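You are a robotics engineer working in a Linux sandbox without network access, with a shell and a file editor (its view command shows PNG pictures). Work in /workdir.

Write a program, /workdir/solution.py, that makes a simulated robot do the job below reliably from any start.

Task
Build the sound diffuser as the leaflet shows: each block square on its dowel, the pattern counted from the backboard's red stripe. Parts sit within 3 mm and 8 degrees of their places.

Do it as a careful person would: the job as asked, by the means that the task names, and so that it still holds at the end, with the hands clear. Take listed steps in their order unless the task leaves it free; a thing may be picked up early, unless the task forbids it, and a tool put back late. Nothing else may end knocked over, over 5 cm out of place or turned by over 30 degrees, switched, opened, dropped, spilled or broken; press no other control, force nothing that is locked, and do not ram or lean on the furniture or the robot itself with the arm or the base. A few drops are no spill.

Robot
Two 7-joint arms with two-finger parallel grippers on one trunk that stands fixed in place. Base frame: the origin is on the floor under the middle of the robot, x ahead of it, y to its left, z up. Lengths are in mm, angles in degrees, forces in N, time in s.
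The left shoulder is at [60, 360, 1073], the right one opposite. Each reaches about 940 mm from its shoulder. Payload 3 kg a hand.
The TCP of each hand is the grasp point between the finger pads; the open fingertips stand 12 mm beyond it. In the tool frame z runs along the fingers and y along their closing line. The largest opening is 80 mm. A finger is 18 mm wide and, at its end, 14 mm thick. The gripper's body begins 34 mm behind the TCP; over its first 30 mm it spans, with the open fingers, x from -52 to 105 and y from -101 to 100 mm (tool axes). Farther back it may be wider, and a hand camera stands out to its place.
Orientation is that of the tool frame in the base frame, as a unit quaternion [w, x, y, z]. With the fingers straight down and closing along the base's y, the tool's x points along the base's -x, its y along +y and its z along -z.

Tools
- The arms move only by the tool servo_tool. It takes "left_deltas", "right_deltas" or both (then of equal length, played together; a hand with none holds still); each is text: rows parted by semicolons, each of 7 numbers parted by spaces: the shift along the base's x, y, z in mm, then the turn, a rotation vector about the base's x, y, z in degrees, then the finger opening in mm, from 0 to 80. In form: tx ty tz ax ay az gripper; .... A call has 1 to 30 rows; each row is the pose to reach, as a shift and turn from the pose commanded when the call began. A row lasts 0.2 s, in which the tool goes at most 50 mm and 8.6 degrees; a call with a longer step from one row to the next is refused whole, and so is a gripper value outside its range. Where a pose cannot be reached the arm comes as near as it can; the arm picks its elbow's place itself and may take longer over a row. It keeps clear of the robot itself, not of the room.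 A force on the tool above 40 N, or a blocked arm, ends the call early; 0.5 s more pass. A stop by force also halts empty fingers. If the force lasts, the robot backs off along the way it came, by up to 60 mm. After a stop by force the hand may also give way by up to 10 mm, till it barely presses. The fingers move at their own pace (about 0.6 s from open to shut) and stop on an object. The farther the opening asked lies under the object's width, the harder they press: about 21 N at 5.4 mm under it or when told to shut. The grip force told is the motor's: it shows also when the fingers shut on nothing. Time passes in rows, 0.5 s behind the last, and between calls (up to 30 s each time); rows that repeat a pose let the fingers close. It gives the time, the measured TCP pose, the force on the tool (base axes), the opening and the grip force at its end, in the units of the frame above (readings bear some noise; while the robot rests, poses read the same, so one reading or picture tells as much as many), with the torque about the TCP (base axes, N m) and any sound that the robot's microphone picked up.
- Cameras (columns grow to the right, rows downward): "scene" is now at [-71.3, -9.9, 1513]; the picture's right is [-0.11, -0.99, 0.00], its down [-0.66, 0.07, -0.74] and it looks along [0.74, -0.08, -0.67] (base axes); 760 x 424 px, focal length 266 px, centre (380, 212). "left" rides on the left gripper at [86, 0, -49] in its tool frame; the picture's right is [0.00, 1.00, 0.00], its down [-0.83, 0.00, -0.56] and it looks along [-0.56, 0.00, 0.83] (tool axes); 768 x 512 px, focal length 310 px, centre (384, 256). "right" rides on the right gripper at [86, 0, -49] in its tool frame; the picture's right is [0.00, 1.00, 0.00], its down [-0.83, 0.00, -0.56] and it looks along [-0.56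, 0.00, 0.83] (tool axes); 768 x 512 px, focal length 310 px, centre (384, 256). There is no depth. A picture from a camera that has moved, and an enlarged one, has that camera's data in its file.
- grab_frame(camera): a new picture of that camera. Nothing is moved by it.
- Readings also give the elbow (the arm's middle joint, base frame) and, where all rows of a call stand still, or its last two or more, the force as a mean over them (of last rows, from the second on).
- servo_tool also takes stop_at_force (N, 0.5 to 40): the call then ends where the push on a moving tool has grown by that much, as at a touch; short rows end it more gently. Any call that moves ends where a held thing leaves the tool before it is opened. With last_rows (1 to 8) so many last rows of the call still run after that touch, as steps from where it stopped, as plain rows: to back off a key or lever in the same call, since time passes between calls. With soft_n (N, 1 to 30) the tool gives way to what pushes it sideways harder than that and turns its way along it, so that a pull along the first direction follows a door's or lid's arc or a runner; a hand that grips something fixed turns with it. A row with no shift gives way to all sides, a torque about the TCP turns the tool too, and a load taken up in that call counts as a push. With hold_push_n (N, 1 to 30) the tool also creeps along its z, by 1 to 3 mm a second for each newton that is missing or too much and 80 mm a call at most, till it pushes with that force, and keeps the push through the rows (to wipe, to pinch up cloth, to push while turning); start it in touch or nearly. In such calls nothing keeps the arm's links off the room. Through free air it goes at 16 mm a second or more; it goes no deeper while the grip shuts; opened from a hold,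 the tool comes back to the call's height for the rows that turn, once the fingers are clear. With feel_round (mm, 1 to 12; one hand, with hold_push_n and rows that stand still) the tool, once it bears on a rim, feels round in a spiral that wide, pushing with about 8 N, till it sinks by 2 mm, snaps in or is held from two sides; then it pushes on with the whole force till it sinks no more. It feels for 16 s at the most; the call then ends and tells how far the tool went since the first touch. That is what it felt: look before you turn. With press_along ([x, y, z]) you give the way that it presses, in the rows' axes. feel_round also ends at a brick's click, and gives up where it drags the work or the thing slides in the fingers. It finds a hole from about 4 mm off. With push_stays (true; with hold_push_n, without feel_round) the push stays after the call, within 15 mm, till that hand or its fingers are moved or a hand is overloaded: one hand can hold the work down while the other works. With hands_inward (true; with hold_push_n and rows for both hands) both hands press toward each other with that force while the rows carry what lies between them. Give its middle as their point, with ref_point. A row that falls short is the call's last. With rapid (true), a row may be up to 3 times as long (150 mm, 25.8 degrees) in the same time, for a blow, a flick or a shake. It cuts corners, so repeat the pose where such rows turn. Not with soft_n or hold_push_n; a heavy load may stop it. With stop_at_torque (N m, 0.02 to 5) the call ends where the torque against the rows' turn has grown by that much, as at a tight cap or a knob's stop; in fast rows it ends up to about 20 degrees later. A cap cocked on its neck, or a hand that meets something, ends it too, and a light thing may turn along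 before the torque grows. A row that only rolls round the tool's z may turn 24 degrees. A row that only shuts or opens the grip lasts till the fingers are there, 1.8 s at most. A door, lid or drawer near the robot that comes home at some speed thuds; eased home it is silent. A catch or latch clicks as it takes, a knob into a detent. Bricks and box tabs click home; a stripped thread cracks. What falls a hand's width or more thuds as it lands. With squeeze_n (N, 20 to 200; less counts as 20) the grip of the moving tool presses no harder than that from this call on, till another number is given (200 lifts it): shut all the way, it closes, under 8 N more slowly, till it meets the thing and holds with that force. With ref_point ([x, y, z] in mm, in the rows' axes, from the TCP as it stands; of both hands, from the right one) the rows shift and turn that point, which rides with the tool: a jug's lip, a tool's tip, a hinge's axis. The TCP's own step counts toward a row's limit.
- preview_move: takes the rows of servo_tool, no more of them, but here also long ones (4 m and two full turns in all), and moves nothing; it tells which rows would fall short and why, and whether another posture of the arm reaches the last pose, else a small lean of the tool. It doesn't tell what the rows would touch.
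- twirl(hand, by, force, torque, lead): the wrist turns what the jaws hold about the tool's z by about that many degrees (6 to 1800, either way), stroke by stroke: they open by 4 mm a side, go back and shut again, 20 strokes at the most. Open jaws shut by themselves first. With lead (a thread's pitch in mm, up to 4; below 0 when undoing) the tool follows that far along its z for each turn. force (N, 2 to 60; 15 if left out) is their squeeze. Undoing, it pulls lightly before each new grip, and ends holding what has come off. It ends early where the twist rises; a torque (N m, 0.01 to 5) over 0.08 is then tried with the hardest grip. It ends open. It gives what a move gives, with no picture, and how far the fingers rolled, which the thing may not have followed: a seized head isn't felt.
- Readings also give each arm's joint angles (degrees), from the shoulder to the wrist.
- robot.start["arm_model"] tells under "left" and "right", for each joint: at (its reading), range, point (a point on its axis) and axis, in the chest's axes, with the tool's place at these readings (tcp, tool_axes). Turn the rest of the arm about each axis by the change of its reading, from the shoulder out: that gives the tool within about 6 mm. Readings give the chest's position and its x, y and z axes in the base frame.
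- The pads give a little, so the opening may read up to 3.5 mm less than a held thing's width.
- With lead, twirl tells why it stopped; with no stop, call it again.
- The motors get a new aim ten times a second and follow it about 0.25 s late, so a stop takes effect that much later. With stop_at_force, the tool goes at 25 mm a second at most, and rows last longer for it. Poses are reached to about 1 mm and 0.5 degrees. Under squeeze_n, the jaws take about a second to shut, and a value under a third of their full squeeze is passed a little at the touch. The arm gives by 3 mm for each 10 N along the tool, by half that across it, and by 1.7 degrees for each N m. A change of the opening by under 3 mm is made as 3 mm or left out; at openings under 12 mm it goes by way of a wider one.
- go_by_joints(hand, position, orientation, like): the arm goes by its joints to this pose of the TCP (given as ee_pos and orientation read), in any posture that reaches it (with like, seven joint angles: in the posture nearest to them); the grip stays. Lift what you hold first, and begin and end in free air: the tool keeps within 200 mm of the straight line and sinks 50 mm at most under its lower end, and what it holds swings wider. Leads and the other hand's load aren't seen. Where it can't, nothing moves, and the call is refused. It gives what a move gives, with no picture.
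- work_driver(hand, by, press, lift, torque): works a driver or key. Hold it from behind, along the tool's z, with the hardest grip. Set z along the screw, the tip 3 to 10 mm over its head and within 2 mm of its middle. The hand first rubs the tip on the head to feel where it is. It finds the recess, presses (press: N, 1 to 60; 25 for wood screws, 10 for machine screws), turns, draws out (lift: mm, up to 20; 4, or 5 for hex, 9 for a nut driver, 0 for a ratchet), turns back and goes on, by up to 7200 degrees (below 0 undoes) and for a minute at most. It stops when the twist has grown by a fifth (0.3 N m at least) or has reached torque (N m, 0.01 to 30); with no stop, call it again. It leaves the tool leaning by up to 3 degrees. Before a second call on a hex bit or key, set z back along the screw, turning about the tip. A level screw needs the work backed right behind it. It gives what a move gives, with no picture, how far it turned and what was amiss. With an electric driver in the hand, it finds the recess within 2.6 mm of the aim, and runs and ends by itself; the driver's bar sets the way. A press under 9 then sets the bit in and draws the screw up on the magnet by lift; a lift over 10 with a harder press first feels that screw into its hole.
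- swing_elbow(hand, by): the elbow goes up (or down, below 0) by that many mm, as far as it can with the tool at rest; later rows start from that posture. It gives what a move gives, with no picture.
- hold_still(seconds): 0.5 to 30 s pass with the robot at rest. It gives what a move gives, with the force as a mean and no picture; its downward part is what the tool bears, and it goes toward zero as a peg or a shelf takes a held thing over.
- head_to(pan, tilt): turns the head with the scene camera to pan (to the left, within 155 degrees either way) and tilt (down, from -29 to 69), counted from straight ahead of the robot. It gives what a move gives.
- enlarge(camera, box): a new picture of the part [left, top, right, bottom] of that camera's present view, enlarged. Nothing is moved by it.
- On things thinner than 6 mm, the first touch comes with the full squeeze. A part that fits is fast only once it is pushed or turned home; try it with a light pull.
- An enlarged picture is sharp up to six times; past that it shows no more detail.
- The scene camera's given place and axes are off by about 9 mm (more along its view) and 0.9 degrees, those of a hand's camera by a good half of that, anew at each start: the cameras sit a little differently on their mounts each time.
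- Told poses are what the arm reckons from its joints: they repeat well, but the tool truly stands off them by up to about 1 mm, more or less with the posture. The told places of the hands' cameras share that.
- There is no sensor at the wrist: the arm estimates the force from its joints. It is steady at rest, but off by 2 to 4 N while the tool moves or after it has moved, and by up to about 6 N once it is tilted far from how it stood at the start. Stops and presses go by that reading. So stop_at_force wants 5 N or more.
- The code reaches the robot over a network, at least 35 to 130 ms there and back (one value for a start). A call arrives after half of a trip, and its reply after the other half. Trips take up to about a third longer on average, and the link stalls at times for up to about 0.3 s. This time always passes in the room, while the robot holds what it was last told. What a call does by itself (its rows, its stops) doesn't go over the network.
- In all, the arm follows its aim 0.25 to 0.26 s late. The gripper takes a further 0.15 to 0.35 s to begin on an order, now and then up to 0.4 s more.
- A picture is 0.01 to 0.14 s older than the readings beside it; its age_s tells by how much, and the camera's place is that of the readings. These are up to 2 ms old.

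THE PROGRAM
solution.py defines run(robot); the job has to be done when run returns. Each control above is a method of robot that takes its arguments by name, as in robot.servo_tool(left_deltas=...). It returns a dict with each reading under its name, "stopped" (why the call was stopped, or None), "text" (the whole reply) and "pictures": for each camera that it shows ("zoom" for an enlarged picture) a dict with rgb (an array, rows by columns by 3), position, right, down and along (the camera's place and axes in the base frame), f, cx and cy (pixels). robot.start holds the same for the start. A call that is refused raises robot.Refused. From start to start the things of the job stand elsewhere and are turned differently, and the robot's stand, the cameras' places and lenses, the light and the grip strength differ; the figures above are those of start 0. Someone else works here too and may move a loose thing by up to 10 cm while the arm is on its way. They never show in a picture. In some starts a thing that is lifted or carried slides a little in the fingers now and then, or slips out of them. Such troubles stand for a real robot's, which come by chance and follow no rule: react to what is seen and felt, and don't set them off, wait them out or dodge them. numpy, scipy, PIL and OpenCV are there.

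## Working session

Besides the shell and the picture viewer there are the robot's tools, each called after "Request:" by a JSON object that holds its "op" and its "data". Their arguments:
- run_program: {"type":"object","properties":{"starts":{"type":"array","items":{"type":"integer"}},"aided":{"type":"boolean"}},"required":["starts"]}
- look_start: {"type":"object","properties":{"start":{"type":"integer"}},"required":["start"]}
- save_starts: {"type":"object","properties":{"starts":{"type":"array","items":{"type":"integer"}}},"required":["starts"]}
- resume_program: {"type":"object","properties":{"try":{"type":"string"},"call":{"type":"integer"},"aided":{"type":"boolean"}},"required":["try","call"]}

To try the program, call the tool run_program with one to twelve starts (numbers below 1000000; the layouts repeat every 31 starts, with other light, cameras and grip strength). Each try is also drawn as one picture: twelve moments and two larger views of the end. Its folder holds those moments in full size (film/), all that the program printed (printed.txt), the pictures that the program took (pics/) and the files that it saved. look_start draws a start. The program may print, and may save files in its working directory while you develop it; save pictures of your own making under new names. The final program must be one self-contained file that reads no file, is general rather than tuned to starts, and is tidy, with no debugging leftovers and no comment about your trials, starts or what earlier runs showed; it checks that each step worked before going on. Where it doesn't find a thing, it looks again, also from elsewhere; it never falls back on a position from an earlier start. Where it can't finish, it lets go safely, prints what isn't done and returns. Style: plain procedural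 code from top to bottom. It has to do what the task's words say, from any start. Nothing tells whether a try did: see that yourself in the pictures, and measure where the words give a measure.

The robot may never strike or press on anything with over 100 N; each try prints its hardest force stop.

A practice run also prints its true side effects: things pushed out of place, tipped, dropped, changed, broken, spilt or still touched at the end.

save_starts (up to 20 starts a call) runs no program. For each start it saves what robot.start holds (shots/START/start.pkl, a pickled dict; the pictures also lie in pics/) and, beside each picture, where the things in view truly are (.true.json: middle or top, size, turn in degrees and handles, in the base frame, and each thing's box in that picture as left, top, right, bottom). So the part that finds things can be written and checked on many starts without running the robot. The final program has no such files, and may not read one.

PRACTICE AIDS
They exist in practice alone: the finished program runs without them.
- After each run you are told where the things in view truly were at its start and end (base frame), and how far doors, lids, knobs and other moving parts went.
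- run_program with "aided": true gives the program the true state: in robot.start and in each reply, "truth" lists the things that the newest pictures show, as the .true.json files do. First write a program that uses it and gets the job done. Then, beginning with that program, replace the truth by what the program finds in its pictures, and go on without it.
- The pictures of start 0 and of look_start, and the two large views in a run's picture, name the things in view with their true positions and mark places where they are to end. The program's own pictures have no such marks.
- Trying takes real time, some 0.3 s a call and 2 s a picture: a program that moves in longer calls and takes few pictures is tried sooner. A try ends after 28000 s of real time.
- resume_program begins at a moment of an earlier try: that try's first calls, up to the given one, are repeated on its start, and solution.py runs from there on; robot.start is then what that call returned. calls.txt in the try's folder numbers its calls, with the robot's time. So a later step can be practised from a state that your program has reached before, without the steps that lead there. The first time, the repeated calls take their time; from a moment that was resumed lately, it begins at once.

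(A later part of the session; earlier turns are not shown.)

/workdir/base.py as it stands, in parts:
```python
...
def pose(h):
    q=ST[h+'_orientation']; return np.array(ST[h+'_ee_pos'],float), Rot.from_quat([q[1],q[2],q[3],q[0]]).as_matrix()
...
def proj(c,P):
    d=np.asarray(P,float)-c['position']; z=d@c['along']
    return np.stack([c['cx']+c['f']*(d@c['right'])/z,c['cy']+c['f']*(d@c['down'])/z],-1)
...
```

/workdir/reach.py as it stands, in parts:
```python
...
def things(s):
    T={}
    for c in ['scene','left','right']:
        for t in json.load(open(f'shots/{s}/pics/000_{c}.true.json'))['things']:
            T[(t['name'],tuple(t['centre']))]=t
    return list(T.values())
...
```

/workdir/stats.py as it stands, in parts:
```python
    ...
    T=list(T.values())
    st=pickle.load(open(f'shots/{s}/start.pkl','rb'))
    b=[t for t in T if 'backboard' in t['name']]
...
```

```bash
mkdir -p /workdir/src; cd /workdir
cat > src/p1_geom.py <<'E'
"""Build the skyline diffuser: read the leaflet, then set each block on its dowel, lowest blocks first."""
import itertools

import cv2
import numpy as np
from scipy.optimize import least_squares, linear_sum_assignment
from scipy.spatial.transform import Rotation

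# Lengths are in mm and angles in degrees. A frame is a 4 x 4 pose matrix; most helpers also take stacks of them.
# A block's frame has its origin in the middle and its z from the hole to the top.
# The board's frame lies in the middle of its upper face, with y pointing away from the red stripe.
PLAIN, BROWN, TAN, BLUE, ORANGE, RED, GREEN, HIDDEN = range(8)
STEPS = (BROWN, TAN, BLUE, ORANGE)
NAME = {BROWN: "low", TAN: "short", BLUE: "medium", ORANGE: "tall"}
HEIGHT = {BROWN: 30.0, TAN: 55.0, BLUE: 80.0, ORANGE: 105.0}
WIDTH = 44.0
BOARD_THICK, DOWEL_HEIGHT, DOWEL_RADIUS, PITCH = 18.0, 14.0, 4.0, 46.0
DOWELS = {(row, col): np.array([(col - 1.5) * PITCH, (row - 1.5) * PITCH + 10.0, 0.0])
          for row in range(4) for col in range(4)}
SIDE = {"left": 1, "right": -1}
UP = np.array([0.0, 0.0, 1.0])

state = {}


class Trouble(Exception):
    """A step did not go as planned; the table has to be looked over again."""


# ---------------------------------------------------------------- frames

def frame(place=(0, 0, 0), turn=(0, 0, 0)):
    """Frames from places and rotation vectors."""
    place, turn = np.broadcast_arrays(np.asarray(place, float), np.asarray(turn, float))
    out = np.zeros(place.shape[:-1] + (4, 4))
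    out[..., :3, :3] = Rotation.from_rotvec(np.radians(turn.reshape(-1, 3))).as_matrix().reshape(place.shape + (3,))
    out[..., :3, 3] = place
    out[..., 3, 3] = 1
    return out


def inverse(f):
    return np.linalg.inv(f)


def apply(f, points):
    return np.asarray(points, float) @ np.swapaxes(f[..., :3, :3], -1, -2) + f[..., None, :3, 3]


def turn_between(a, b):
    """The rotation vector that turns frame a into frame b."""
    rel = b[..., :3, :3] @ np.swapaxes(a[..., :3, :3], -1, -2)
    return Rotation.from_matrix(rel.reshape(-1, 3, 3)).as_rotvec(degrees=True).reshape(rel.shape[:-1])


def nudged(f, change):
    """The frame shifted by change[:3] and turned about its own origin by change[3:], both in base axes."""
    change = np.asarray(change, float)
    out = frame(turn=change[..., 3:]) @ f
    out[..., :3, 3] = f[..., :3, 3] + change[..., :3]
    return out


def raised(f, by):
    out = np.array(f)
    out[..., 2, 3] += by
    return out


def heading_of(vector):
    return np.degrees(np.arctan2(vector[..., 1], vector[..., 0]))


def tool_frame(place, heading, lean):
    """A tool that points down, its camera side toward heading and its fingers leaning that way by lean."""
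    return frame(place, UP * heading) @ frame(turn=(0, -lean, 0)) @ frame(turn=(180, 0, 0))

E
cat > src/p2_arm.py <<'E'

# ---------------------------------------------------------------- the arms' kinematics

def arm_frames(hand, joints):
    """For rows of joint angles: the tool's frames, and a point on each joint's axis with its direction."""
    model = state["arms"][hand]
    turn = np.tile(np.eye(3), (len(joints), 1, 1))
    shift = np.tile(state["chest"], (len(joints), 1))
    points, axes = np.zeros((2, len(joints), 7, 3))
    for i in range(7):
        points[:, i] = turn @ model["point"][i] + shift
        axes[:, i] = turn @ model["axis"][i]
        cross = np.cross(np.eye(3), model["axis"][i])
        angle = np.radians(joints[:, i] - model["at"][i])[:, None, None]
        turn = turn @ (np.eye(3) + np.sin(angle) * cross + (1 - np.cos(angle)) * (cross @ cross))
        shift = points[:, i] - turn @ model["point"][i]
    tools = np.tile(np.eye(4), (len(joints), 1, 1))
    tools[:, :3, :3] = turn @ model["tool_axes"].T
    tools[:, :3, 3] = turn @ model["tcp"] + shift
    return tools, points, axes


def joint_limits(hand):
    """The joints' ranges with a margin, the elbow kept up and a little bent."""
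    low, high = state["arms"][hand]["range"].T + [[7.0], [-7.0]]
    low[2], high[2], low[3] = -50.0, 50.0, 34.0
    return low, high


def converge(hand, tools, joints, rounds, pull=0.0, free_roll=False):
    """Damped least-squares steps toward the tool frames. Gives the joint angles and which of them arrived."""
    low, high = joint_limits(hand)
    if free_roll:
        low[6], high[6] = -720.0, 720.0
    joints = np.clip(joints, low, high)
    for done in range(rounds + 1):
        now, points, axes = arm_frames(hand, joints)
        error = np.hstack([tools[:, :3, 3] - now[:, :3, 3], 200 * np.radians(turn_between(now, tools))])
        size = np.linalg.norm(error, axis=1)
        if done == rounds:
            break
        error *= np.minimum(1, 80 / np.maximum(size, 1e-9))[:, None]
        columns = np.concatenate([np.cross(axes, now[:, None, :3, 3] - points), 200 * axes], 2)
        wish = np.zeros_like(joints)
        wish[:, 2] = -pull * np.radians(joints[:, 2])
        for _ in range(2):
            rest = error - np.einsum("nji,nj->ni", columns, wish)
            normal = np.swapaxes(columns, 1, 2) @ columns + (9 + 8 * size)[:, None, None] * np.eye(6)
            step = np.degrees(wish + (columns @ np.linalg.solve(normal, rest[..., None]))[..., 0])
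            pinned = ((joints <= low) & (step < 0)) | ((joints >= high) & (step > 0))
            columns = columns * ~pinned[..., None]
        joints = np.clip(joints + step, low, high)
    return joints, size < 0.7


def solve_arm(hand, tools):
    """Elbow-up joint angles for each tool frame, and which frames are in reach."""
    model = state["arms"][hand]
    joints = np.tile([0.0, 35.0, 0.0, 85.0, 0.0, 55.0, 0.0], (len(tools), 1))
    joints[:, 0] = heading_of(tools[:, :3, 3] - state["chest"] - model["point"][0]) * model["axis"][0, 2]
    now, _, axes = arm_frames(hand, joints)
    roll = heading_of(tools[:, :3, 1]) - heading_of(now[:, :3, 1])
    joints[:, 6] = roll * np.sign(axes[:, 6, 2])
    joints, _ = converge(hand, tools, joints, 14, pull=0.3, free_roll=True)
    middle = model["range"][6].mean()
    joints[:, 6] = (joints[:, 6] - middle + 180) % 360 - 180 + middle
    return converge(hand, tools, joints, 10)


def follow(hand, tools, joints, by):
    """The joint angles after the tools have risen by so much, and which of them got there."""
    for part in (0.33, 0.67, 1.0):
        joints, reached = converge(hand, raised(tools, part * by), joints, 4)
    return joints, reached

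E
cat > t_ik.py <<'E'
exec(open('src/p1_geom.py').read()); exec(open('src/p2_arm.py').read())
import pickle,time
st=pickle.load(open('shots/1/start.pkl','rb'))
state['arms']={h:{k:np.array(v,float) for k,v in m.items()} for h,m in st['arm_model'].items()}
state['chest']=np.array(st['chest position'])
np.set_printoptions(precision=1,suppress=True,linewidth=150)
print(arm_frames('right',np.array([[-9.3, 61.3, 13.5, 64.8, -43.0, 8.6, -148.1],[-4.3, 83.2, 21.8, 25.8, -32.1, 25.2, -168.0]]))[0][:,:3,3])
for P,hd,ln in [([940,-330,920],0,48),([980,-330,920],0,48),([700,-66,950],180,0),([780,-66,830],0,34),([863,7,780],5,45),([853,7,780],5,45),([840,0,780],45,35),([930,-361,765],0,50),([930,-361,765],20,50),([930,-361,765],-20,50)]:
    print(P,hd,ln,*solve_arm('right',tool_frame(P,hd,ln)[None]))
rng=np.random.default_rng(0)
T=np.array([tool_frame([rng.uniform(560,950),rng.uniform(-550,150),rng.uniform(765,850)],rng.uniform(-180,180),rng.uniform(-20,55)) for _ in range(2000)])
t=time.time(); q,ok=solve_arm('right',T); print(time.time()-t,ok.mean())
q2,ok2=converge('right',T,q,60); print(ok2.mean())
S=np.array([60,-360,1073]); v=T[:,:3,3]-207*T[:,:3,2]-S; al=(v*T[:,:3,2]).sum(1); pe=np.linalg.norm(v-al[:,None]*T[:,:3,2],axis=1); d=np.hypot(al,pe-88); print((d<717).mean())
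bad=(d<710)&~ok; print(bad.sum(), q[bad][:12], d[bad][:12])
E
python3 t_ik.py
```

```text
[[ 940.3 -330.7  919.5]
 [ 986.4 -329.9  919.8]]
[940, -330, 920] 0 48 [[   3.2   59.3   -2.3   68.5   -3.     4.3 -174.2]] [ True]
[980, -330, 920] 0 48 [[   2.2   73.    -1.    42.9   -2.9   16.2 -175.2]] [ True]
[700, -66, 950] 180 0 [[24.7 34.2 -0.  87.4 -0.  58.4 24.7]] [ True]
[780, -66, 830] 0 34 [[  32.6   50.7  -13.7   90.8  -25.5    9.4 -129.1]] [ True]
[863, 7, 780] 5 45 [[  30.    81.   -13.    45.4  -26.6   14.4 -128.8]] [ True]
[853, 7, 780] 5 45 [[  32.3   77.7  -15.9   52.2  -26.2   11.2 -126.5]] [ True]
[840, 0, 780] 45 35 [[   8.1   76.5   26.9   56.4  -17.6   19.6 -202. ]] [ True]
[930, -361, 765] 0 50 [[  -0.1   80.4    0.1   54.7    0.    -5.1 -180.2]] [ True]
[930, -361, 765] 20 50 [[-10.1  80.6  23.4  51.8  34.    5.9 112. ]] [ True]
[930, -361, 765] -20 50 [[  12.8   81.5  -27.6   53.2  -22.6    4.4 -118.9]] [ True]
0.3651108741760254 0.605
0.605
0.6165
36 [[  -4.3   47.9    0.3  108.6    0.   -26.  -180.3]
 [ -49.4   45.3   50.   138.3   19.8  -26.   112. ]
 [  48.8   38.   -45.1  144.3    0.   -26.  -142.6]
 [  30.7   37.2   -2.1  134.3    0.   -26.  -178.1]
 [  48.2   62.7  -50.   123.2    0.1  -26.  -123.3]
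 [  55.4   52.9  -48.8  129.     0.   -26.  -129.6]
 [  37.    44.8    3.8  119.2    0.   -26.  -183.5]
 [ -60.3   70.7   50.   105.9  -14.   -10.   112. ]
 [ -48.8   50.4   50.   125.2   -2.9  -10.3  112. ]
 [  49.1   64.9  -48.5  117.1    0.   -26.  -123.3]
 [ -36.4   63.3   50.   128.6    1.2  -26.   112. ]
 [  26.9   47.9  -36.3  125.4    0.   -26.  -145.9]] [542.4 385.4 371.3 423.9 477.4 451.9 495.5 556.1 474.3 506.8 446.5 466.7]
```

```bash
cd /workdir; cat > src/p3_move.py <<'E'

# ---------------------------------------------------------------- moving

def note(reply):
    """Keep the newest readings."""
    for hand in SIDE:
        if hand + "_ee_pos" in reply:
            w, x, y, z = reply[hand + "_orientation"]
            state["tool"][hand] = frame(reply[hand + "_ee_pos"], Rotation.from_quat([x, y, z, w]).as_rotvec(degrees=True))
            state["joints"][hand] = np.array(reply[hand + "_joint angles"], float)
            state["gap"][hand] = reply[hand + "_finger_gap"]
    return reply


def send_rows(robot, hand, frames, **options):
    """One servo call through the frames. Gives the reason for a stop, or None."""
    aim = state["aim"][hand]
    rows = ["%.2f %.2f %.2f %.3f %.3f %.3f %.1f" % (*(f[:3, 3] - aim[:3, 3]), *turn_between(aim, f), state["opening"][hand])
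            for f in frames]
    reply = note(robot.servo_tool(**{hand + "_deltas": "; ".join(rows)}, **options))
    tool = state["tool"][hand]
    miss = np.concatenate([tool[:3, 3] - frames[-1][:3, 3], turn_between(frames[-1], tool)])
    lost_track = reply["stopped"] or np.abs(miss).max() > 1.5
    state["aim"][hand] = tool if lost_track else nudged(frames[-1], 0.3 * miss)
    return reply["stopped"]


def glide(robot, hand, waypoints, step=40.0, rest=0, **options):
    """Move the tool straight from waypoint to waypoint. Gives the reason for a stop, or None."""
    frames, last = [], state["aim"][hand]
    for goal in waypoints:
        change = np.concatenate([goal[:3, 3] - last[:3, 3], turn_between(last, goal)])
        count = int(max(np.linalg.norm(change[:3]) / step, np.linalg.norm(change[3:]) / 8.0)) + 1
        frames += [nudged(last, change * (i + 1) / count) for i in range(count)]
        last = goal
    frames += [last] * rest
    for first in range(0, len(frames), 21):
        stopped = send_rows(robot, hand, frames[first:first + 21], **options)
        if stopped:
            return stopped
    return None


def set_opening(robot, hand, opening):
    state["opening"][hand] = opening
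    return glide(robot, hand, [state["aim"][hand]], rest=2)

E
cat > src/t_collect.py <<'E'
import pickle, time
def travel(robot, hand, goal, floor):
    q1, ok = solve_arm(hand, goal[None]); assert ok[0], goal
    q0 = state["joints"][hand]
    fine = arm_frames(hand, q0 + np.linspace(0, 1, 200)[:, None] * (q1[0] - q0))[0]
    fine[:, 2, 3] = np.maximum(fine[:, 2, 3], floor)
    cost = np.cumsum(np.maximum(np.linalg.norm(np.diff(fine[:, :3, 3], axis=0), axis=1) / 36, np.linalg.norm(turn_between(fine[:-1], fine[1:]), axis=1) / 7))
    n = int(cost[-1]) + 1
    way = [fine[np.searchsorted(cost, cost[-1] * (i + 1) / n) + 1] for i in range(n - 1)] + [goal]
    s = glide(robot, hand, way)
    print(hand, s, np.round(state["tool"][hand][:3, 3] - goal[:3, 3], 1), np.round(q1[0]), np.round(state["joints"][hand] - q1[0]))

def run(robot):
    st = robot.start; t0 = time.time()
    state.update(tool={}, joints={}, gap={}, opening={h: 80.0 for h in SIDE}, chest=np.array(st["chest position"], float),
                 arms={h: {k: np.array(v, float) for k, v in m.items()} for h, m in st["arm_model"].items()})
    note(st); state["aim"] = dict(state["tool"])
    T = st["truth"]; T = T["things"] if isinstance(T, dict) else T
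    B = np.array([t for t in T if "board" in t["name"]][0]["centre"]); log = []
    def keep(cam, pic, tag): log.append(dict(cam=cam, tag=tag, pic=pic, tool=dict(state["tool"]), gap=dict(state["gap"])))
    park = lambda h: tool_frame([450, SIDE[h] * 520, 1150], SIDE[h] * 120, 0)
    for h in SIDE: travel(robot, h, park(h), 950)
    c = robot.grab_frame(camera="scene")["pictures"]["scene"]; keep("scene", c, "full")
    def box(P):
        d = np.array(P, float) - c["position"]; z = d @ c["along"]
        u = c["cx"] + c["f"] * (d @ c["right"]) / z; v = c["cy"] + c["f"] * (d @ c["down"]) / z
        return [int(max(0, u.min())), int(max(0, v.min())), int(min(760, u.max())), int(min(424, v.max()))]
    for y0, y1 in [(-620, -150), (-250, 250), (150, 620)]:
        keep("scene", robot.enlarge(camera="scene", box=box(list(itertools.product([540, 1000], [B[1] + y0, B[1] + y1], [740, 860]))))["pictures"]["zoom"], "zoom")
    keep("scene", robot.enlarge(camera="scene", box=box(list(itertools.product([950, 1120], [B[1] - 300, B[1] + 300], [740, 1050]))))["pictures"]["zoom"], "leaflet")
    for h, s in SIDE.items():
        for P, hd, ln in [([640, B[1] + s * 430, 1070], 180, 0), ([640, B[1] + s * 110, 1040], 180, 0), ([B[0] - 30, B[1] + s * 50, 930], s * 90, 0),
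                          ([B[0] - 10, B[1], 915], -s * 10, 34), ([820, B[1] + s * 330, 1020], 0, 34)]:
            travel(robot, h, tool_frame(P, hd, ln), 915)
            keep(h, robot.grab_frame(camera=h)["pictures"][h], "full")
        travel(robot, h, park(h), 950)
    start = {k: v for k, v in st.items() if k != "pictures"}
    start["pictures"] = {k: {a: b for a, b in p.items() if a != "rgb"} for k, p in st["pictures"].items()}
    pickle.dump(dict(log=log, truth=T, start=start), open("survey.pkl", "wb"))
    print(time.time() - t0)
E
cat src/p1_geom.py src/p2_arm.py src/p3_move.py src/t_collect.py > solution.py
```

```text
(no output)
```

Request:
{"op": "run_program", "data": {"starts": [25,12,3], "aided": true}}

```text
start 25: the program ran to its end; ended at 44 s after 29 calls; force stops 0; side effects: none; picture: runs/009_start25/film.png
truly, at the start (base frame, mm): dowel backboard middle [769.0, -66.0, 756.0], turned -86.0 degrees; low block middle [676.0, 92.0, 755.0], turned -98.0 degrees; low block middle [704.0, 171.0, 764.0], turned -90.0 degrees; low block middle [823.0, -219.0, 755.0], turned -12.0 degrees; low block middle [713.0, -390.0, 764.0], turned 16.0 degrees; short block middle [855.0, 185.0, 776.0], turned 125.0 degrees; short block middle [704.0, 249.0, 776.0], turned -91.0 degrees; short block middle [599.0, -109.0, 767.0], turned -54.0 degrees; short block middle [681.0, -314.0, 776.0], turned -18.0 degrees; medium block middle [775.0, 261.0, 789.0], turned 24.0 degrees; medium block middle [614.0, 349.0, 762.0], turned -173.0 degrees; medium block middle [782.0, -311.0, 789.0], turned -86.0 degrees; medium block middle [904.0, -493.0, 775.0], turned -167.0 degrees; tall block middle [782.0, 171.0, 801.0], turned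 -91.0 degrees; tall block middle [829.0, 343.0, 762.0], turned -60.0 degrees; tall block middle [782.0, -389.0, 801.0], turned -85.0 degrees
truly, at the end (base frame, mm): dowel backboard middle [769.0, -66.0, 756.0], turned -86.0 degrees; low block middle [676.0, 92.0, 755.0], turned -98.0 degrees; low block middle [704.0, 171.0, 764.0], turned -90.0 degrees; low block middle [823.0, -219.0, 755.0], turned -12.0 degrees; low block middle [713.0, -390.0, 764.0], turned 16.0 degrees; short block middle [855.0, 185.0, 776.0], turned 125.0 degrees; short block middle [704.0, 249.0, 776.0], turned -91.0 degrees; short block middle [599.0, -109.0, 767.0], turned -54.0 degrees; short block middle [681.0, -314.0, 776.0], turned -18.0 degrees; medium block middle [775.0, 261.0, 789.0], turned 24.0 degrees; medium block middle [614.0, 349.0, 762.0], turned -173.0 degrees; medium block middle [782.0, -311.0, 789.0], turned -86.0 degrees; medium block middle [904.0, -493.0, 775.0], turned -167.0 degrees; tall block middle [782.0, 171.0, 801.0], turned -91.0 degrees; tall block middle [829.0, 343.0, 762.0], turned -60.0 degrees; tall block middle [782.0, -389.0, 801.0], turned -85.0 degrees
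left None [-0.4 -0.2  0.1] [-22. -25.  -0. 132.  -0.  72. -82.] [ 28.  -3. -23.   0. -11.   1.  10.]
right None [ 0.   0.4 -0.1] [-22. -25.  -0. 132.   0.  72. -82.] [ 25.  -2. -21.  -0. -10.   1.   8.]
left None [ 0.4 -0.4  0. ] [ -0.   6.  -0. 112.  -0.  63.  -0.] [  9.   0. -10.  -0.   1.   0.  -0.]
left None [-0.1  0.4  0.3] [29. 21. -0. 95. -0. 64. 29.] [-2. -0.  3.  0. -1. -0.  1.]
left None [-0.3  0.3  0.1] [ 29.  52.   0.  59.  -0.  69. -61.] [ -9.   1.  15.  -0. -13.   1.   5.]
left None [-0.1  0.6 -1.2] [  36.   47.   -6.   81.  -24.   21. -137.] [-15.   1.  20.  -2. -25.   6.  13.]
left None [-0.1 -0.1 -0.2] [   9.   28.   -2.   99.  -10.   19. -164.] [-22.   2.  24.  -2. -25.   4.  16.]
left None [ 0.1  0.  -0.9] [-22. -25.  -0. 132.  -0.  72. -82.] [-5.  0.  4. -0.  2.  0. -2.]
right None [0.5 0.3 0.3] [-13.   8.  -0. 108.  -0.  64. -13.] [ 14.   0. -15.  -0.   2.   0.  -1.]
right None [-0.2  0.  -0.1] [ 18.  12.  -0. 108.  -0.  60.  18.] [ 1.  0. -1. -0.  0.  0. -0.]
right None [-0.5  0.1  0.2] [ 20.  39.  -0.  83.  -0.  59. -70.] [-9.  1. 11. -0. -8.  1.  4.]
right None [-0.2  0.3 -0.2] [  29.   37.   -8.  101.  -19.    9. -148.] [-18.   1.  19.  -3. -29.   6.  19.]
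right None [0.1 0.8 0.1] [  -3.   28.    1.  101.    4.   18. -186.] [-25.   3.  27.  -1. -32.   2.  21.]
right None [ 0.8 -0.3 -1.2] [-22. -25.  -0. 132.   0.  72. -82.] [-12.  -0.  11.   0.   5.  -0.  -4.]
32.710607051849365

start 12: the program ran to its end; ended at 46 s after 29 calls; force stops 0; side effects: none; picture: runs/009_start12/film.png
truly, at the start (base frame, mm): dowel backboard middle [790.0, 23.0, 756.0], turned -85.0 degrees; low block middle [593.0, 137.0, 755.0], turned 156.0 degrees; low block middle [696.0, 217.0, 764.0], turned -93.0 degrees; low block middle [574.0, -278.0, 761.0], turned -136.0 degrees; low block middle [704.0, -364.0, 764.0], turned 15.0 degrees; short block middle [627.0, 295.0, 776.0], turned 116.0 degrees; short block middle [700.0, 294.0, 776.0], turned -95.0 degrees; short block middle [733.0, -498.0, 767.0], turned 140.0 degrees; short block middle [648.0, -243.0, 776.0], turned 175.0 degrees; medium block middle [778.0, 290.0, 789.0], turned -90.0 degrees; medium block middle [801.0, 404.0, 780.0], turned 105.0 degrees; medium block middle [782.0, -261.0, 789.0], turned -86.0 degrees; medium block middle [860.0, -426.0, 775.0], turned 89.0 degrees; tall block middle [774.0, 212.0, 801.0], turned -94.0 degrees; tall block middle [730.0, 509.0, 792.0], turned 116.0 degrees; tall block middle [786.0, -330.0, 801.0], turned 63.0 degrees
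truly, at the end (base frame, mm): dowel backboard middle [790.0, 23.0, 756.0], turned -85.0 degrees; low block middle [593.0, 137.0, 755.0], turned 156.0 degrees; low block middle [696.0, 217.0, 764.0], turned -93.0 degrees; low block middle [574.0, -278.0, 761.0], turned -136.0 degrees; low block middle [704.0, -364.0, 764.0], turned 15.0 degrees; short block middle [627.0, 295.0, 776.0], turned 116.0 degrees; short block middle [700.0, 294.0, 776.0], turned -95.0 degrees; short block middle [733.0, -498.0, 767.0], turned 140.0 degrees; short block middle [648.0, -243.0, 776.0], turned 175.0 degrees; medium block middle [778.0, 290.0, 789.0], turned -90.0 degrees; medium block middle [801.0, 404.0, 780.0], turned 105.0 degrees; medium block middle [782.0, -261.0, 789.0], turned -86.0 degrees; medium block middle [860.0, -426.0, 775.0], turned 89.0 degrees; tall block middle [774.0, 212.0, 801.0], turned -94.0 degrees; tall block middle [730.0, 509.0, 792.0], turned 116.0 degrees; tall block middle [786.0, -330.0, 801.0], turned 63.0 degrees
left None [ 0.2  1.  -0.7] [-22. -25.   0. 132.   0.  72. -82.] [ 28.  -3. -24.  -0. -11.   1.  10.]
right None [-0.3  0.1  0.1] [-22. -25.   0. 132.  -0.  72. -82.] [ 23.  -2. -20.   0.  -9.   1.   8.]
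left None [0.4 0.1 0.1] [ -9.   7.   0. 110.   0.  63.  -9.] [ 15.   0. -15.  -0.   2.   0.  -1.]
left None [ 0.2 -0.1 -0.6] [ 21.  14.   0. 104.   0.  61.  21.] [ 2.  0. -2. -0.  0.  1.  0.]
left None [-0.6  0.3  0.8] [ 22.  47.   0.  69.   0.  64. -68.] [-6.  0.  9.  0. -7.  0.  3.]
left None [-0.3 -0.3 -0.1] [  30.   43.   -6.   90.  -19.   15. -146.] [-16.   1.  18.  -2. -26.   6.  16.]
left None [-0.2  0.4 -0.1] [   1.   27.   -0.  101.   -1.   18. -179.] [-23.   3.  25.  -1. -29.   3.  19.]
left None [-0.2  0.3 -0.5] [-22. -25.   0. 132.   0.  72. -82.] [-9. -0.  8.  0.  3.  0. -3.]
right None [0.2 0.6 0.6] [ -5.   6.   0. 111.  -0.  63.  -5.] [ 8.  0. -8. -0.  1.  0. -0.]
right None [-0.1  0.1  0.4] [ 25.  18.   0. 100.  -0.  63.  25.] [-4. -0.  4.  0. -2. -0.  1.]
right None [ 0.2 -0.2  0.6] [ 25.  52.  -0.  60.  -0.  68. -65.] [ -9.   1.  16.  -0. -13.   1.   5.]
right None [ 0.2  0.1 -0.6] [  32.   47.   -6.   83.  -21.   19. -142.] [-18.   2.  23.  -3. -29.   7.  15.]
right None [-0.3  0.5 -0.9] [   5.   28.   -1.  100.   -6.   18. -171.] [-25.   3.  27.  -2. -30.   4.  20.]
right None [ 0.1  0.5 -0.6] [-22. -25.   0. 132.  -0.  72. -82.] [-9. -0.  8.  0.  4.  0. -3.]
33.50082755088806

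start 3: the program ran to its end; ended at 46 s after 29 calls; force stops 0; side effects: none; picture: runs/009_start3/film.png
truly, at the start (base frame, mm): dowel backboard middle [743.0, -20.0, 756.0], turned -90.0 degrees; low block middle [625.0, 259.0, 764.0], turned -10.0 degrees; low block middle [702.0, 232.0, 764.0], turned -91.0 degrees; low block middle [745.0, -172.0, 755.0], turned 101.0 degrees; low block middle [704.0, -339.0, 764.0], turned -94.0 degrees; short block middle [903.0, 65.0, 767.0], turned 105.0 degrees; short block middle [720.0, 295.0, 776.0], turned -1.0 degrees; short block middle [675.0, -447.0, 767.0], turned 24.0 degrees; short block middle [704.0, -261.0, 776.0], turned -93.0 degrees; medium block middle [781.0, 309.0, 789.0], turned -87.0 degrees; medium block middle [778.0, 138.0, 780.0], turned -67.0 degrees; medium block middle [782.0, -261.0, 789.0], turned -86.0 degrees; medium block middle [935.0, -308.0, 780.0], turned 26.0 degrees; tall block middle [780.0, 231.0, 801.0], turned -92.0 degrees; tall block middle [948.0, 322.0, 792.0], turned -128.0 degrees; tall block middle [784.0, -321.0, 801.0], turned 5.0 degrees
truly, at the end (base frame, mm): dowel backboard middle [743.0, -20.0, 756.0], turned -90.0 degrees; low block middle [625.0, 259.0, 764.0], turned -10.0 degrees; low block middle [702.0, 232.0, 764.0], turned -91.0 degrees; low block middle [745.0, -172.0, 755.0], turned 101.0 degrees; low block middle [704.0, -339.0, 764.0], turned -94.0 degrees; short block middle [903.0, 65.0, 767.0], turned 105.0 degrees; short block middle [720.0, 295.0, 776.0], turned -1.0 degrees; short block middle [675.0, -447.0, 767.0], turned 24.0 degrees; short block middle [704.0, -261.0, 776.0], turned -93.0 degrees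; medium block middle [781.0, 309.0, 789.0], turned -87.0 degrees; medium block middle [778.0, 138.0, 780.0], turned -67.0 degrees; medium block middle [782.0, -261.0, 789.0], turned -86.0 degrees; medium block middle [935.0, -308.0, 780.0], turned 26.0 degrees; tall block middle [780.0, 231.0, 801.0], turned -92.0 degrees; tall block middle [948.0, 322.0, 792.0], turned -128.0 degrees; tall block middle [784.0, -321.0, 801.0], turned 5.0 degrees
left None [-0.3  0.3 -0.3] [-22. -25.  -0. 132.   0.  72. -82.] [ 20.  -1. -17.   0.  -8.   0.   7.]
right None [-0.1  0.3 -0.7] [-22. -25.  -0. 132.   0.  72. -82.] [ 21.  -1. -18.   0.  -8.   0.   7.]
left None [ 0.5 -1.1  0.4] [ -5.   6.  -0. 111.   0.  63.  -5.] [ 5.  0. -5. -0.  0.  0.  0.]
left None [-0.3  0.3 -0.4] [ 25.  17.   0. 100.   0.  63.  25.] [-6.  0.  7.  0. -2.  0.  2.]
left None [0.3 0.1 0.4] [ 27.  41.   0.  79.   0.  60. -63.] [-14.   2.  19.  -0. -14.   1.   7.]
left None [-0.2 -0.1  0.1] [  36.   40.   -8.   96.  -26.   14. -135.] [-22.   2.  26.  -3. -31.   9.  18.]
left None [ 0.4  0.4 -0.2] [   4.   28.   -1.  100.   -5.   18. -172.] [-27.   4.  29.  -2. -31.   4.  20.]
left None [-0.5  0.2 -0.4] [-22. -25.  -0. 132.   0.  72. -82.] [-13.  -1.  11.   0.   5.   0.  -4.]
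right None [ 0.9  0.7 -0.2] [ -9.   7.  -0. 110.   0.  63.  -9.] [ 8.  0. -8. -0.  1.  0. -1.]
right None [-0.3 -0.7  0.6] [ 22.  15.  -0. 104.   0.  61.  22.] [-4. -0.  5. -0. -1.  0.  1.]
right None [-0.2 -0.1  0.4] [ 24.  38.  -0.  85.  -0.  58. -66.] [-13.   1.  17.  -0. -12.   1.   6.]
right None [-0.8 -0.5  0. ] [  34.   37.   -9.  101.  -25.   11. -139.] [-22.   1.  25.  -4. -31.   8.  20.]
right None [ 0.1 -0.8  0.1] [   1.   27.   -0.  101.   -1.   18. -178.] [-27.   4.  29.  -2. -32.   4.  21.]
right None [ 0.4 -0.3  0.3] [-22. -25.  -0. 132.   0.  72. -82.] [-13.  -1.  11.  -0.   5.   0.  -4.]
34.33028554916382
```

```bash
cd /workdir; ls runs
```

```text
002_start1
004_start0
005_start0
006_start25
007_start3
008_start1
009_start12
009_start25
009_start3
```

```bash
cd /workdir
cat > t_col.py <<'E'
exec(open('src/p1_geom.py').read())
import pickle,json
from base import proj
def things(s):
    T={}
    for c in ['scene','left','right']:
        for t in json.load(open(f'shots/{s}/pics/000_{c}.true.json'))['things']:
            T[(t['name'],tuple(t['centre']))]=t
    return list(T.values())
C=np.array(list(itertools.product([-.5,.5],repeat=3)))
col={'low':(40,40,140),'short':(0,200,200),'medium':(255,80,0),'tall':(0,120,255),'board':(200,0,200),'red':(0,0,255),'table':(128,128,128)}
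can=[np.full((800,800,3),255,np.uint8) for _ in range(2)]
rng=np.random.default_rng(0)
for s in list(range(34))+[62,63]:
    st=pickle.load(open(f'shots/{s}/start.pkl','rb')); T=things(s)
    for cam in ['left','right']:
        c=st['pictures'][cam]; im=cv2.GaussianBlur(c['rgb'].astype(np.float32),(0,0),1.2); L=np.log(im+4)
        ch=np.dstack([L[...,0]-L[...,1],L[...,1]-L[...,2]])
        lab=np.zeros(im.shape[:2],np.uint8); names=list(col)
        P=np.array([[540,-600,740],[1000,-600,740],[1000,600,740],[540,600,740.]])
        X,Y=np.meshgrid(np.arange(560,960,5.),np.arange(-600,600,5.)); u=proj(c,np.stack([X,Y,X*0+740],-1).reshape(-1,3)); u=u[(u[:,0]>0)&(u[:,0]<767)&(u[:,1]>0)&(u[:,1]<340)].astype(int)
        tab=ch[u[:,1],u[:,0]]; w=np.median(tab,0); 
        for _ in range(3): w=np.median(tab[np.linalg.norm(tab-w,axis=1)<.15],0)
        if s<12: print(s,cam,w.round(2),np.median(im[u[:,1],u[:,0]],0).round(),end=' | ')
        for t in sorted(T,key=lambda t:-np.linalg.norm(np.array(t['centre'])-c['position'])-1000*('board' in t['name'])):
            f=frame(t['centre'],UP*t['yaw'])
            if 'board' in t['name']:
                f[2,3]=758
                for k,Q in [('board',[[-90,-80,0],[90,-80,0],[90,100,0],[-90,100,0]]),('red',[[-85,-103,0],[85,-103,0],[85,-93,0],[-85,-93,0]])]:
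                    cv2.fillConvexPoly(lab,proj(c,apply(f,Q)).astype(np.int32),names.index(k)+1)
            else:
                h=cv2.convexHull(proj(c,apply(f,C*(np.array(t['size'])+20))).astype(np.int32)); cv2.fillConvexPoly(lab,h,0)
                if t['tilt']==0:
                    h=cv2.convexHull(proj(c,apply(f,C*(np.array(t['size'])-16))).astype(np.int32)); cv2.fillConvexPoly(lab,h,names.index(t['name'].split()[0])+1)
        lab[340:]=0
        for k,n in enumerate(names):
            v=ch[lab==k+1] if n!='table' else tab[np.linalg.norm(tab-w,axis=1)<.25]; lum=L[lab==k+1].mean(1) if n!='table' else np.full(len(v),4.5)
            if len(v)<30 or n=='board': continue
            for i in rng.integers(0,len(v),60):
                a=v[i]-w; cv2.circle(can[0],(int(300+a[0]*250),int(600-a[1]*250)),1,col[n],-1)
                cv2.circle(can[1],(int(200+a[1]*250),int(800-lum[i]*130)),1,col[n],-1)
for x in np.arange(-1,2.1,.5):
    cv2.line(can[0],(int(300+x*250),0),(int(300+x*250),800),(200,200,200)); cv2.line(can[0],(0,int(600-x*250)),(800,int(600-x*250)),(200,200,200)); cv2.putText(can[0],str(x),(int(300+x*250),790),0,.5,(0,0,0)); cv2.putText(can[0],str(x),(0,int(600-x*250)),0,.5,(0,0,0))
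    cv2.line(can[1],(int(200+x*250),0),(int(200+x*250),800),(200,200,200));cv2.putText(can[1],str(x),(int(200+x*250),790),0,.5,(0,0,0))
for y in range(1,6): cv2.putText(can[1],str(y),(0,800-y*130),0,.5,(0,0,0))
cv2.imwrite('pics/a.png',np.hstack(can))
E
python3 t_col.py
```

```text
0 left [0.04 0.05] [131. 127. 118.] | 0 right [0.08 0.1 ] [143. 127. 111.] | 1 left [0.07 0.07] [134. 122. 111.] | 1 right [0.04 0.06] [158. 152. 140.] | 2 left [-0.04 -0.03] [112. 113. 115.] | 2 right [0.01 0.  ] [99. 98. 96.] | 3 left [0.01 0.01] [79. 76. 76.] | 3 right [0.03 0.04] [109. 103.  94.] | 4 left [0.02 0.05] [95. 92. 86.] | 4 right [-0.02  0.01] [105. 106. 101.] | 5 left [-0.01  0.04] [85. 84. 81.] | 5 right [-0.    0.05] [88. 83. 75.] | 6 left [0.02 0.08] [105. 100.  91.] | 6 right [-0.    0.07] [118. 117. 106.] | 7 left [-0.01  0.04] [126. 126. 119.] | 7 right [-0.03  0.04] [129. 124. 107.] | 8 left [-0.04 -0.05] [112. 115. 118.] | 8 right [-0.04 -0.07] [111. 114. 120.] | 9 left [-0.03  0.02] [80. 80. 78.] | 9 right [-0.01  0.04] [115. 114. 104.] | 10 left [-0.05 -0.04] [111. 117. 122.] | 10 right [-0.01 -0.  ] [147. 146. 142.] | 11 left [0.02 0.05] [121. 116. 109.] | 11 right [0.01 0.04] [112. 111. 104.] | 
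```

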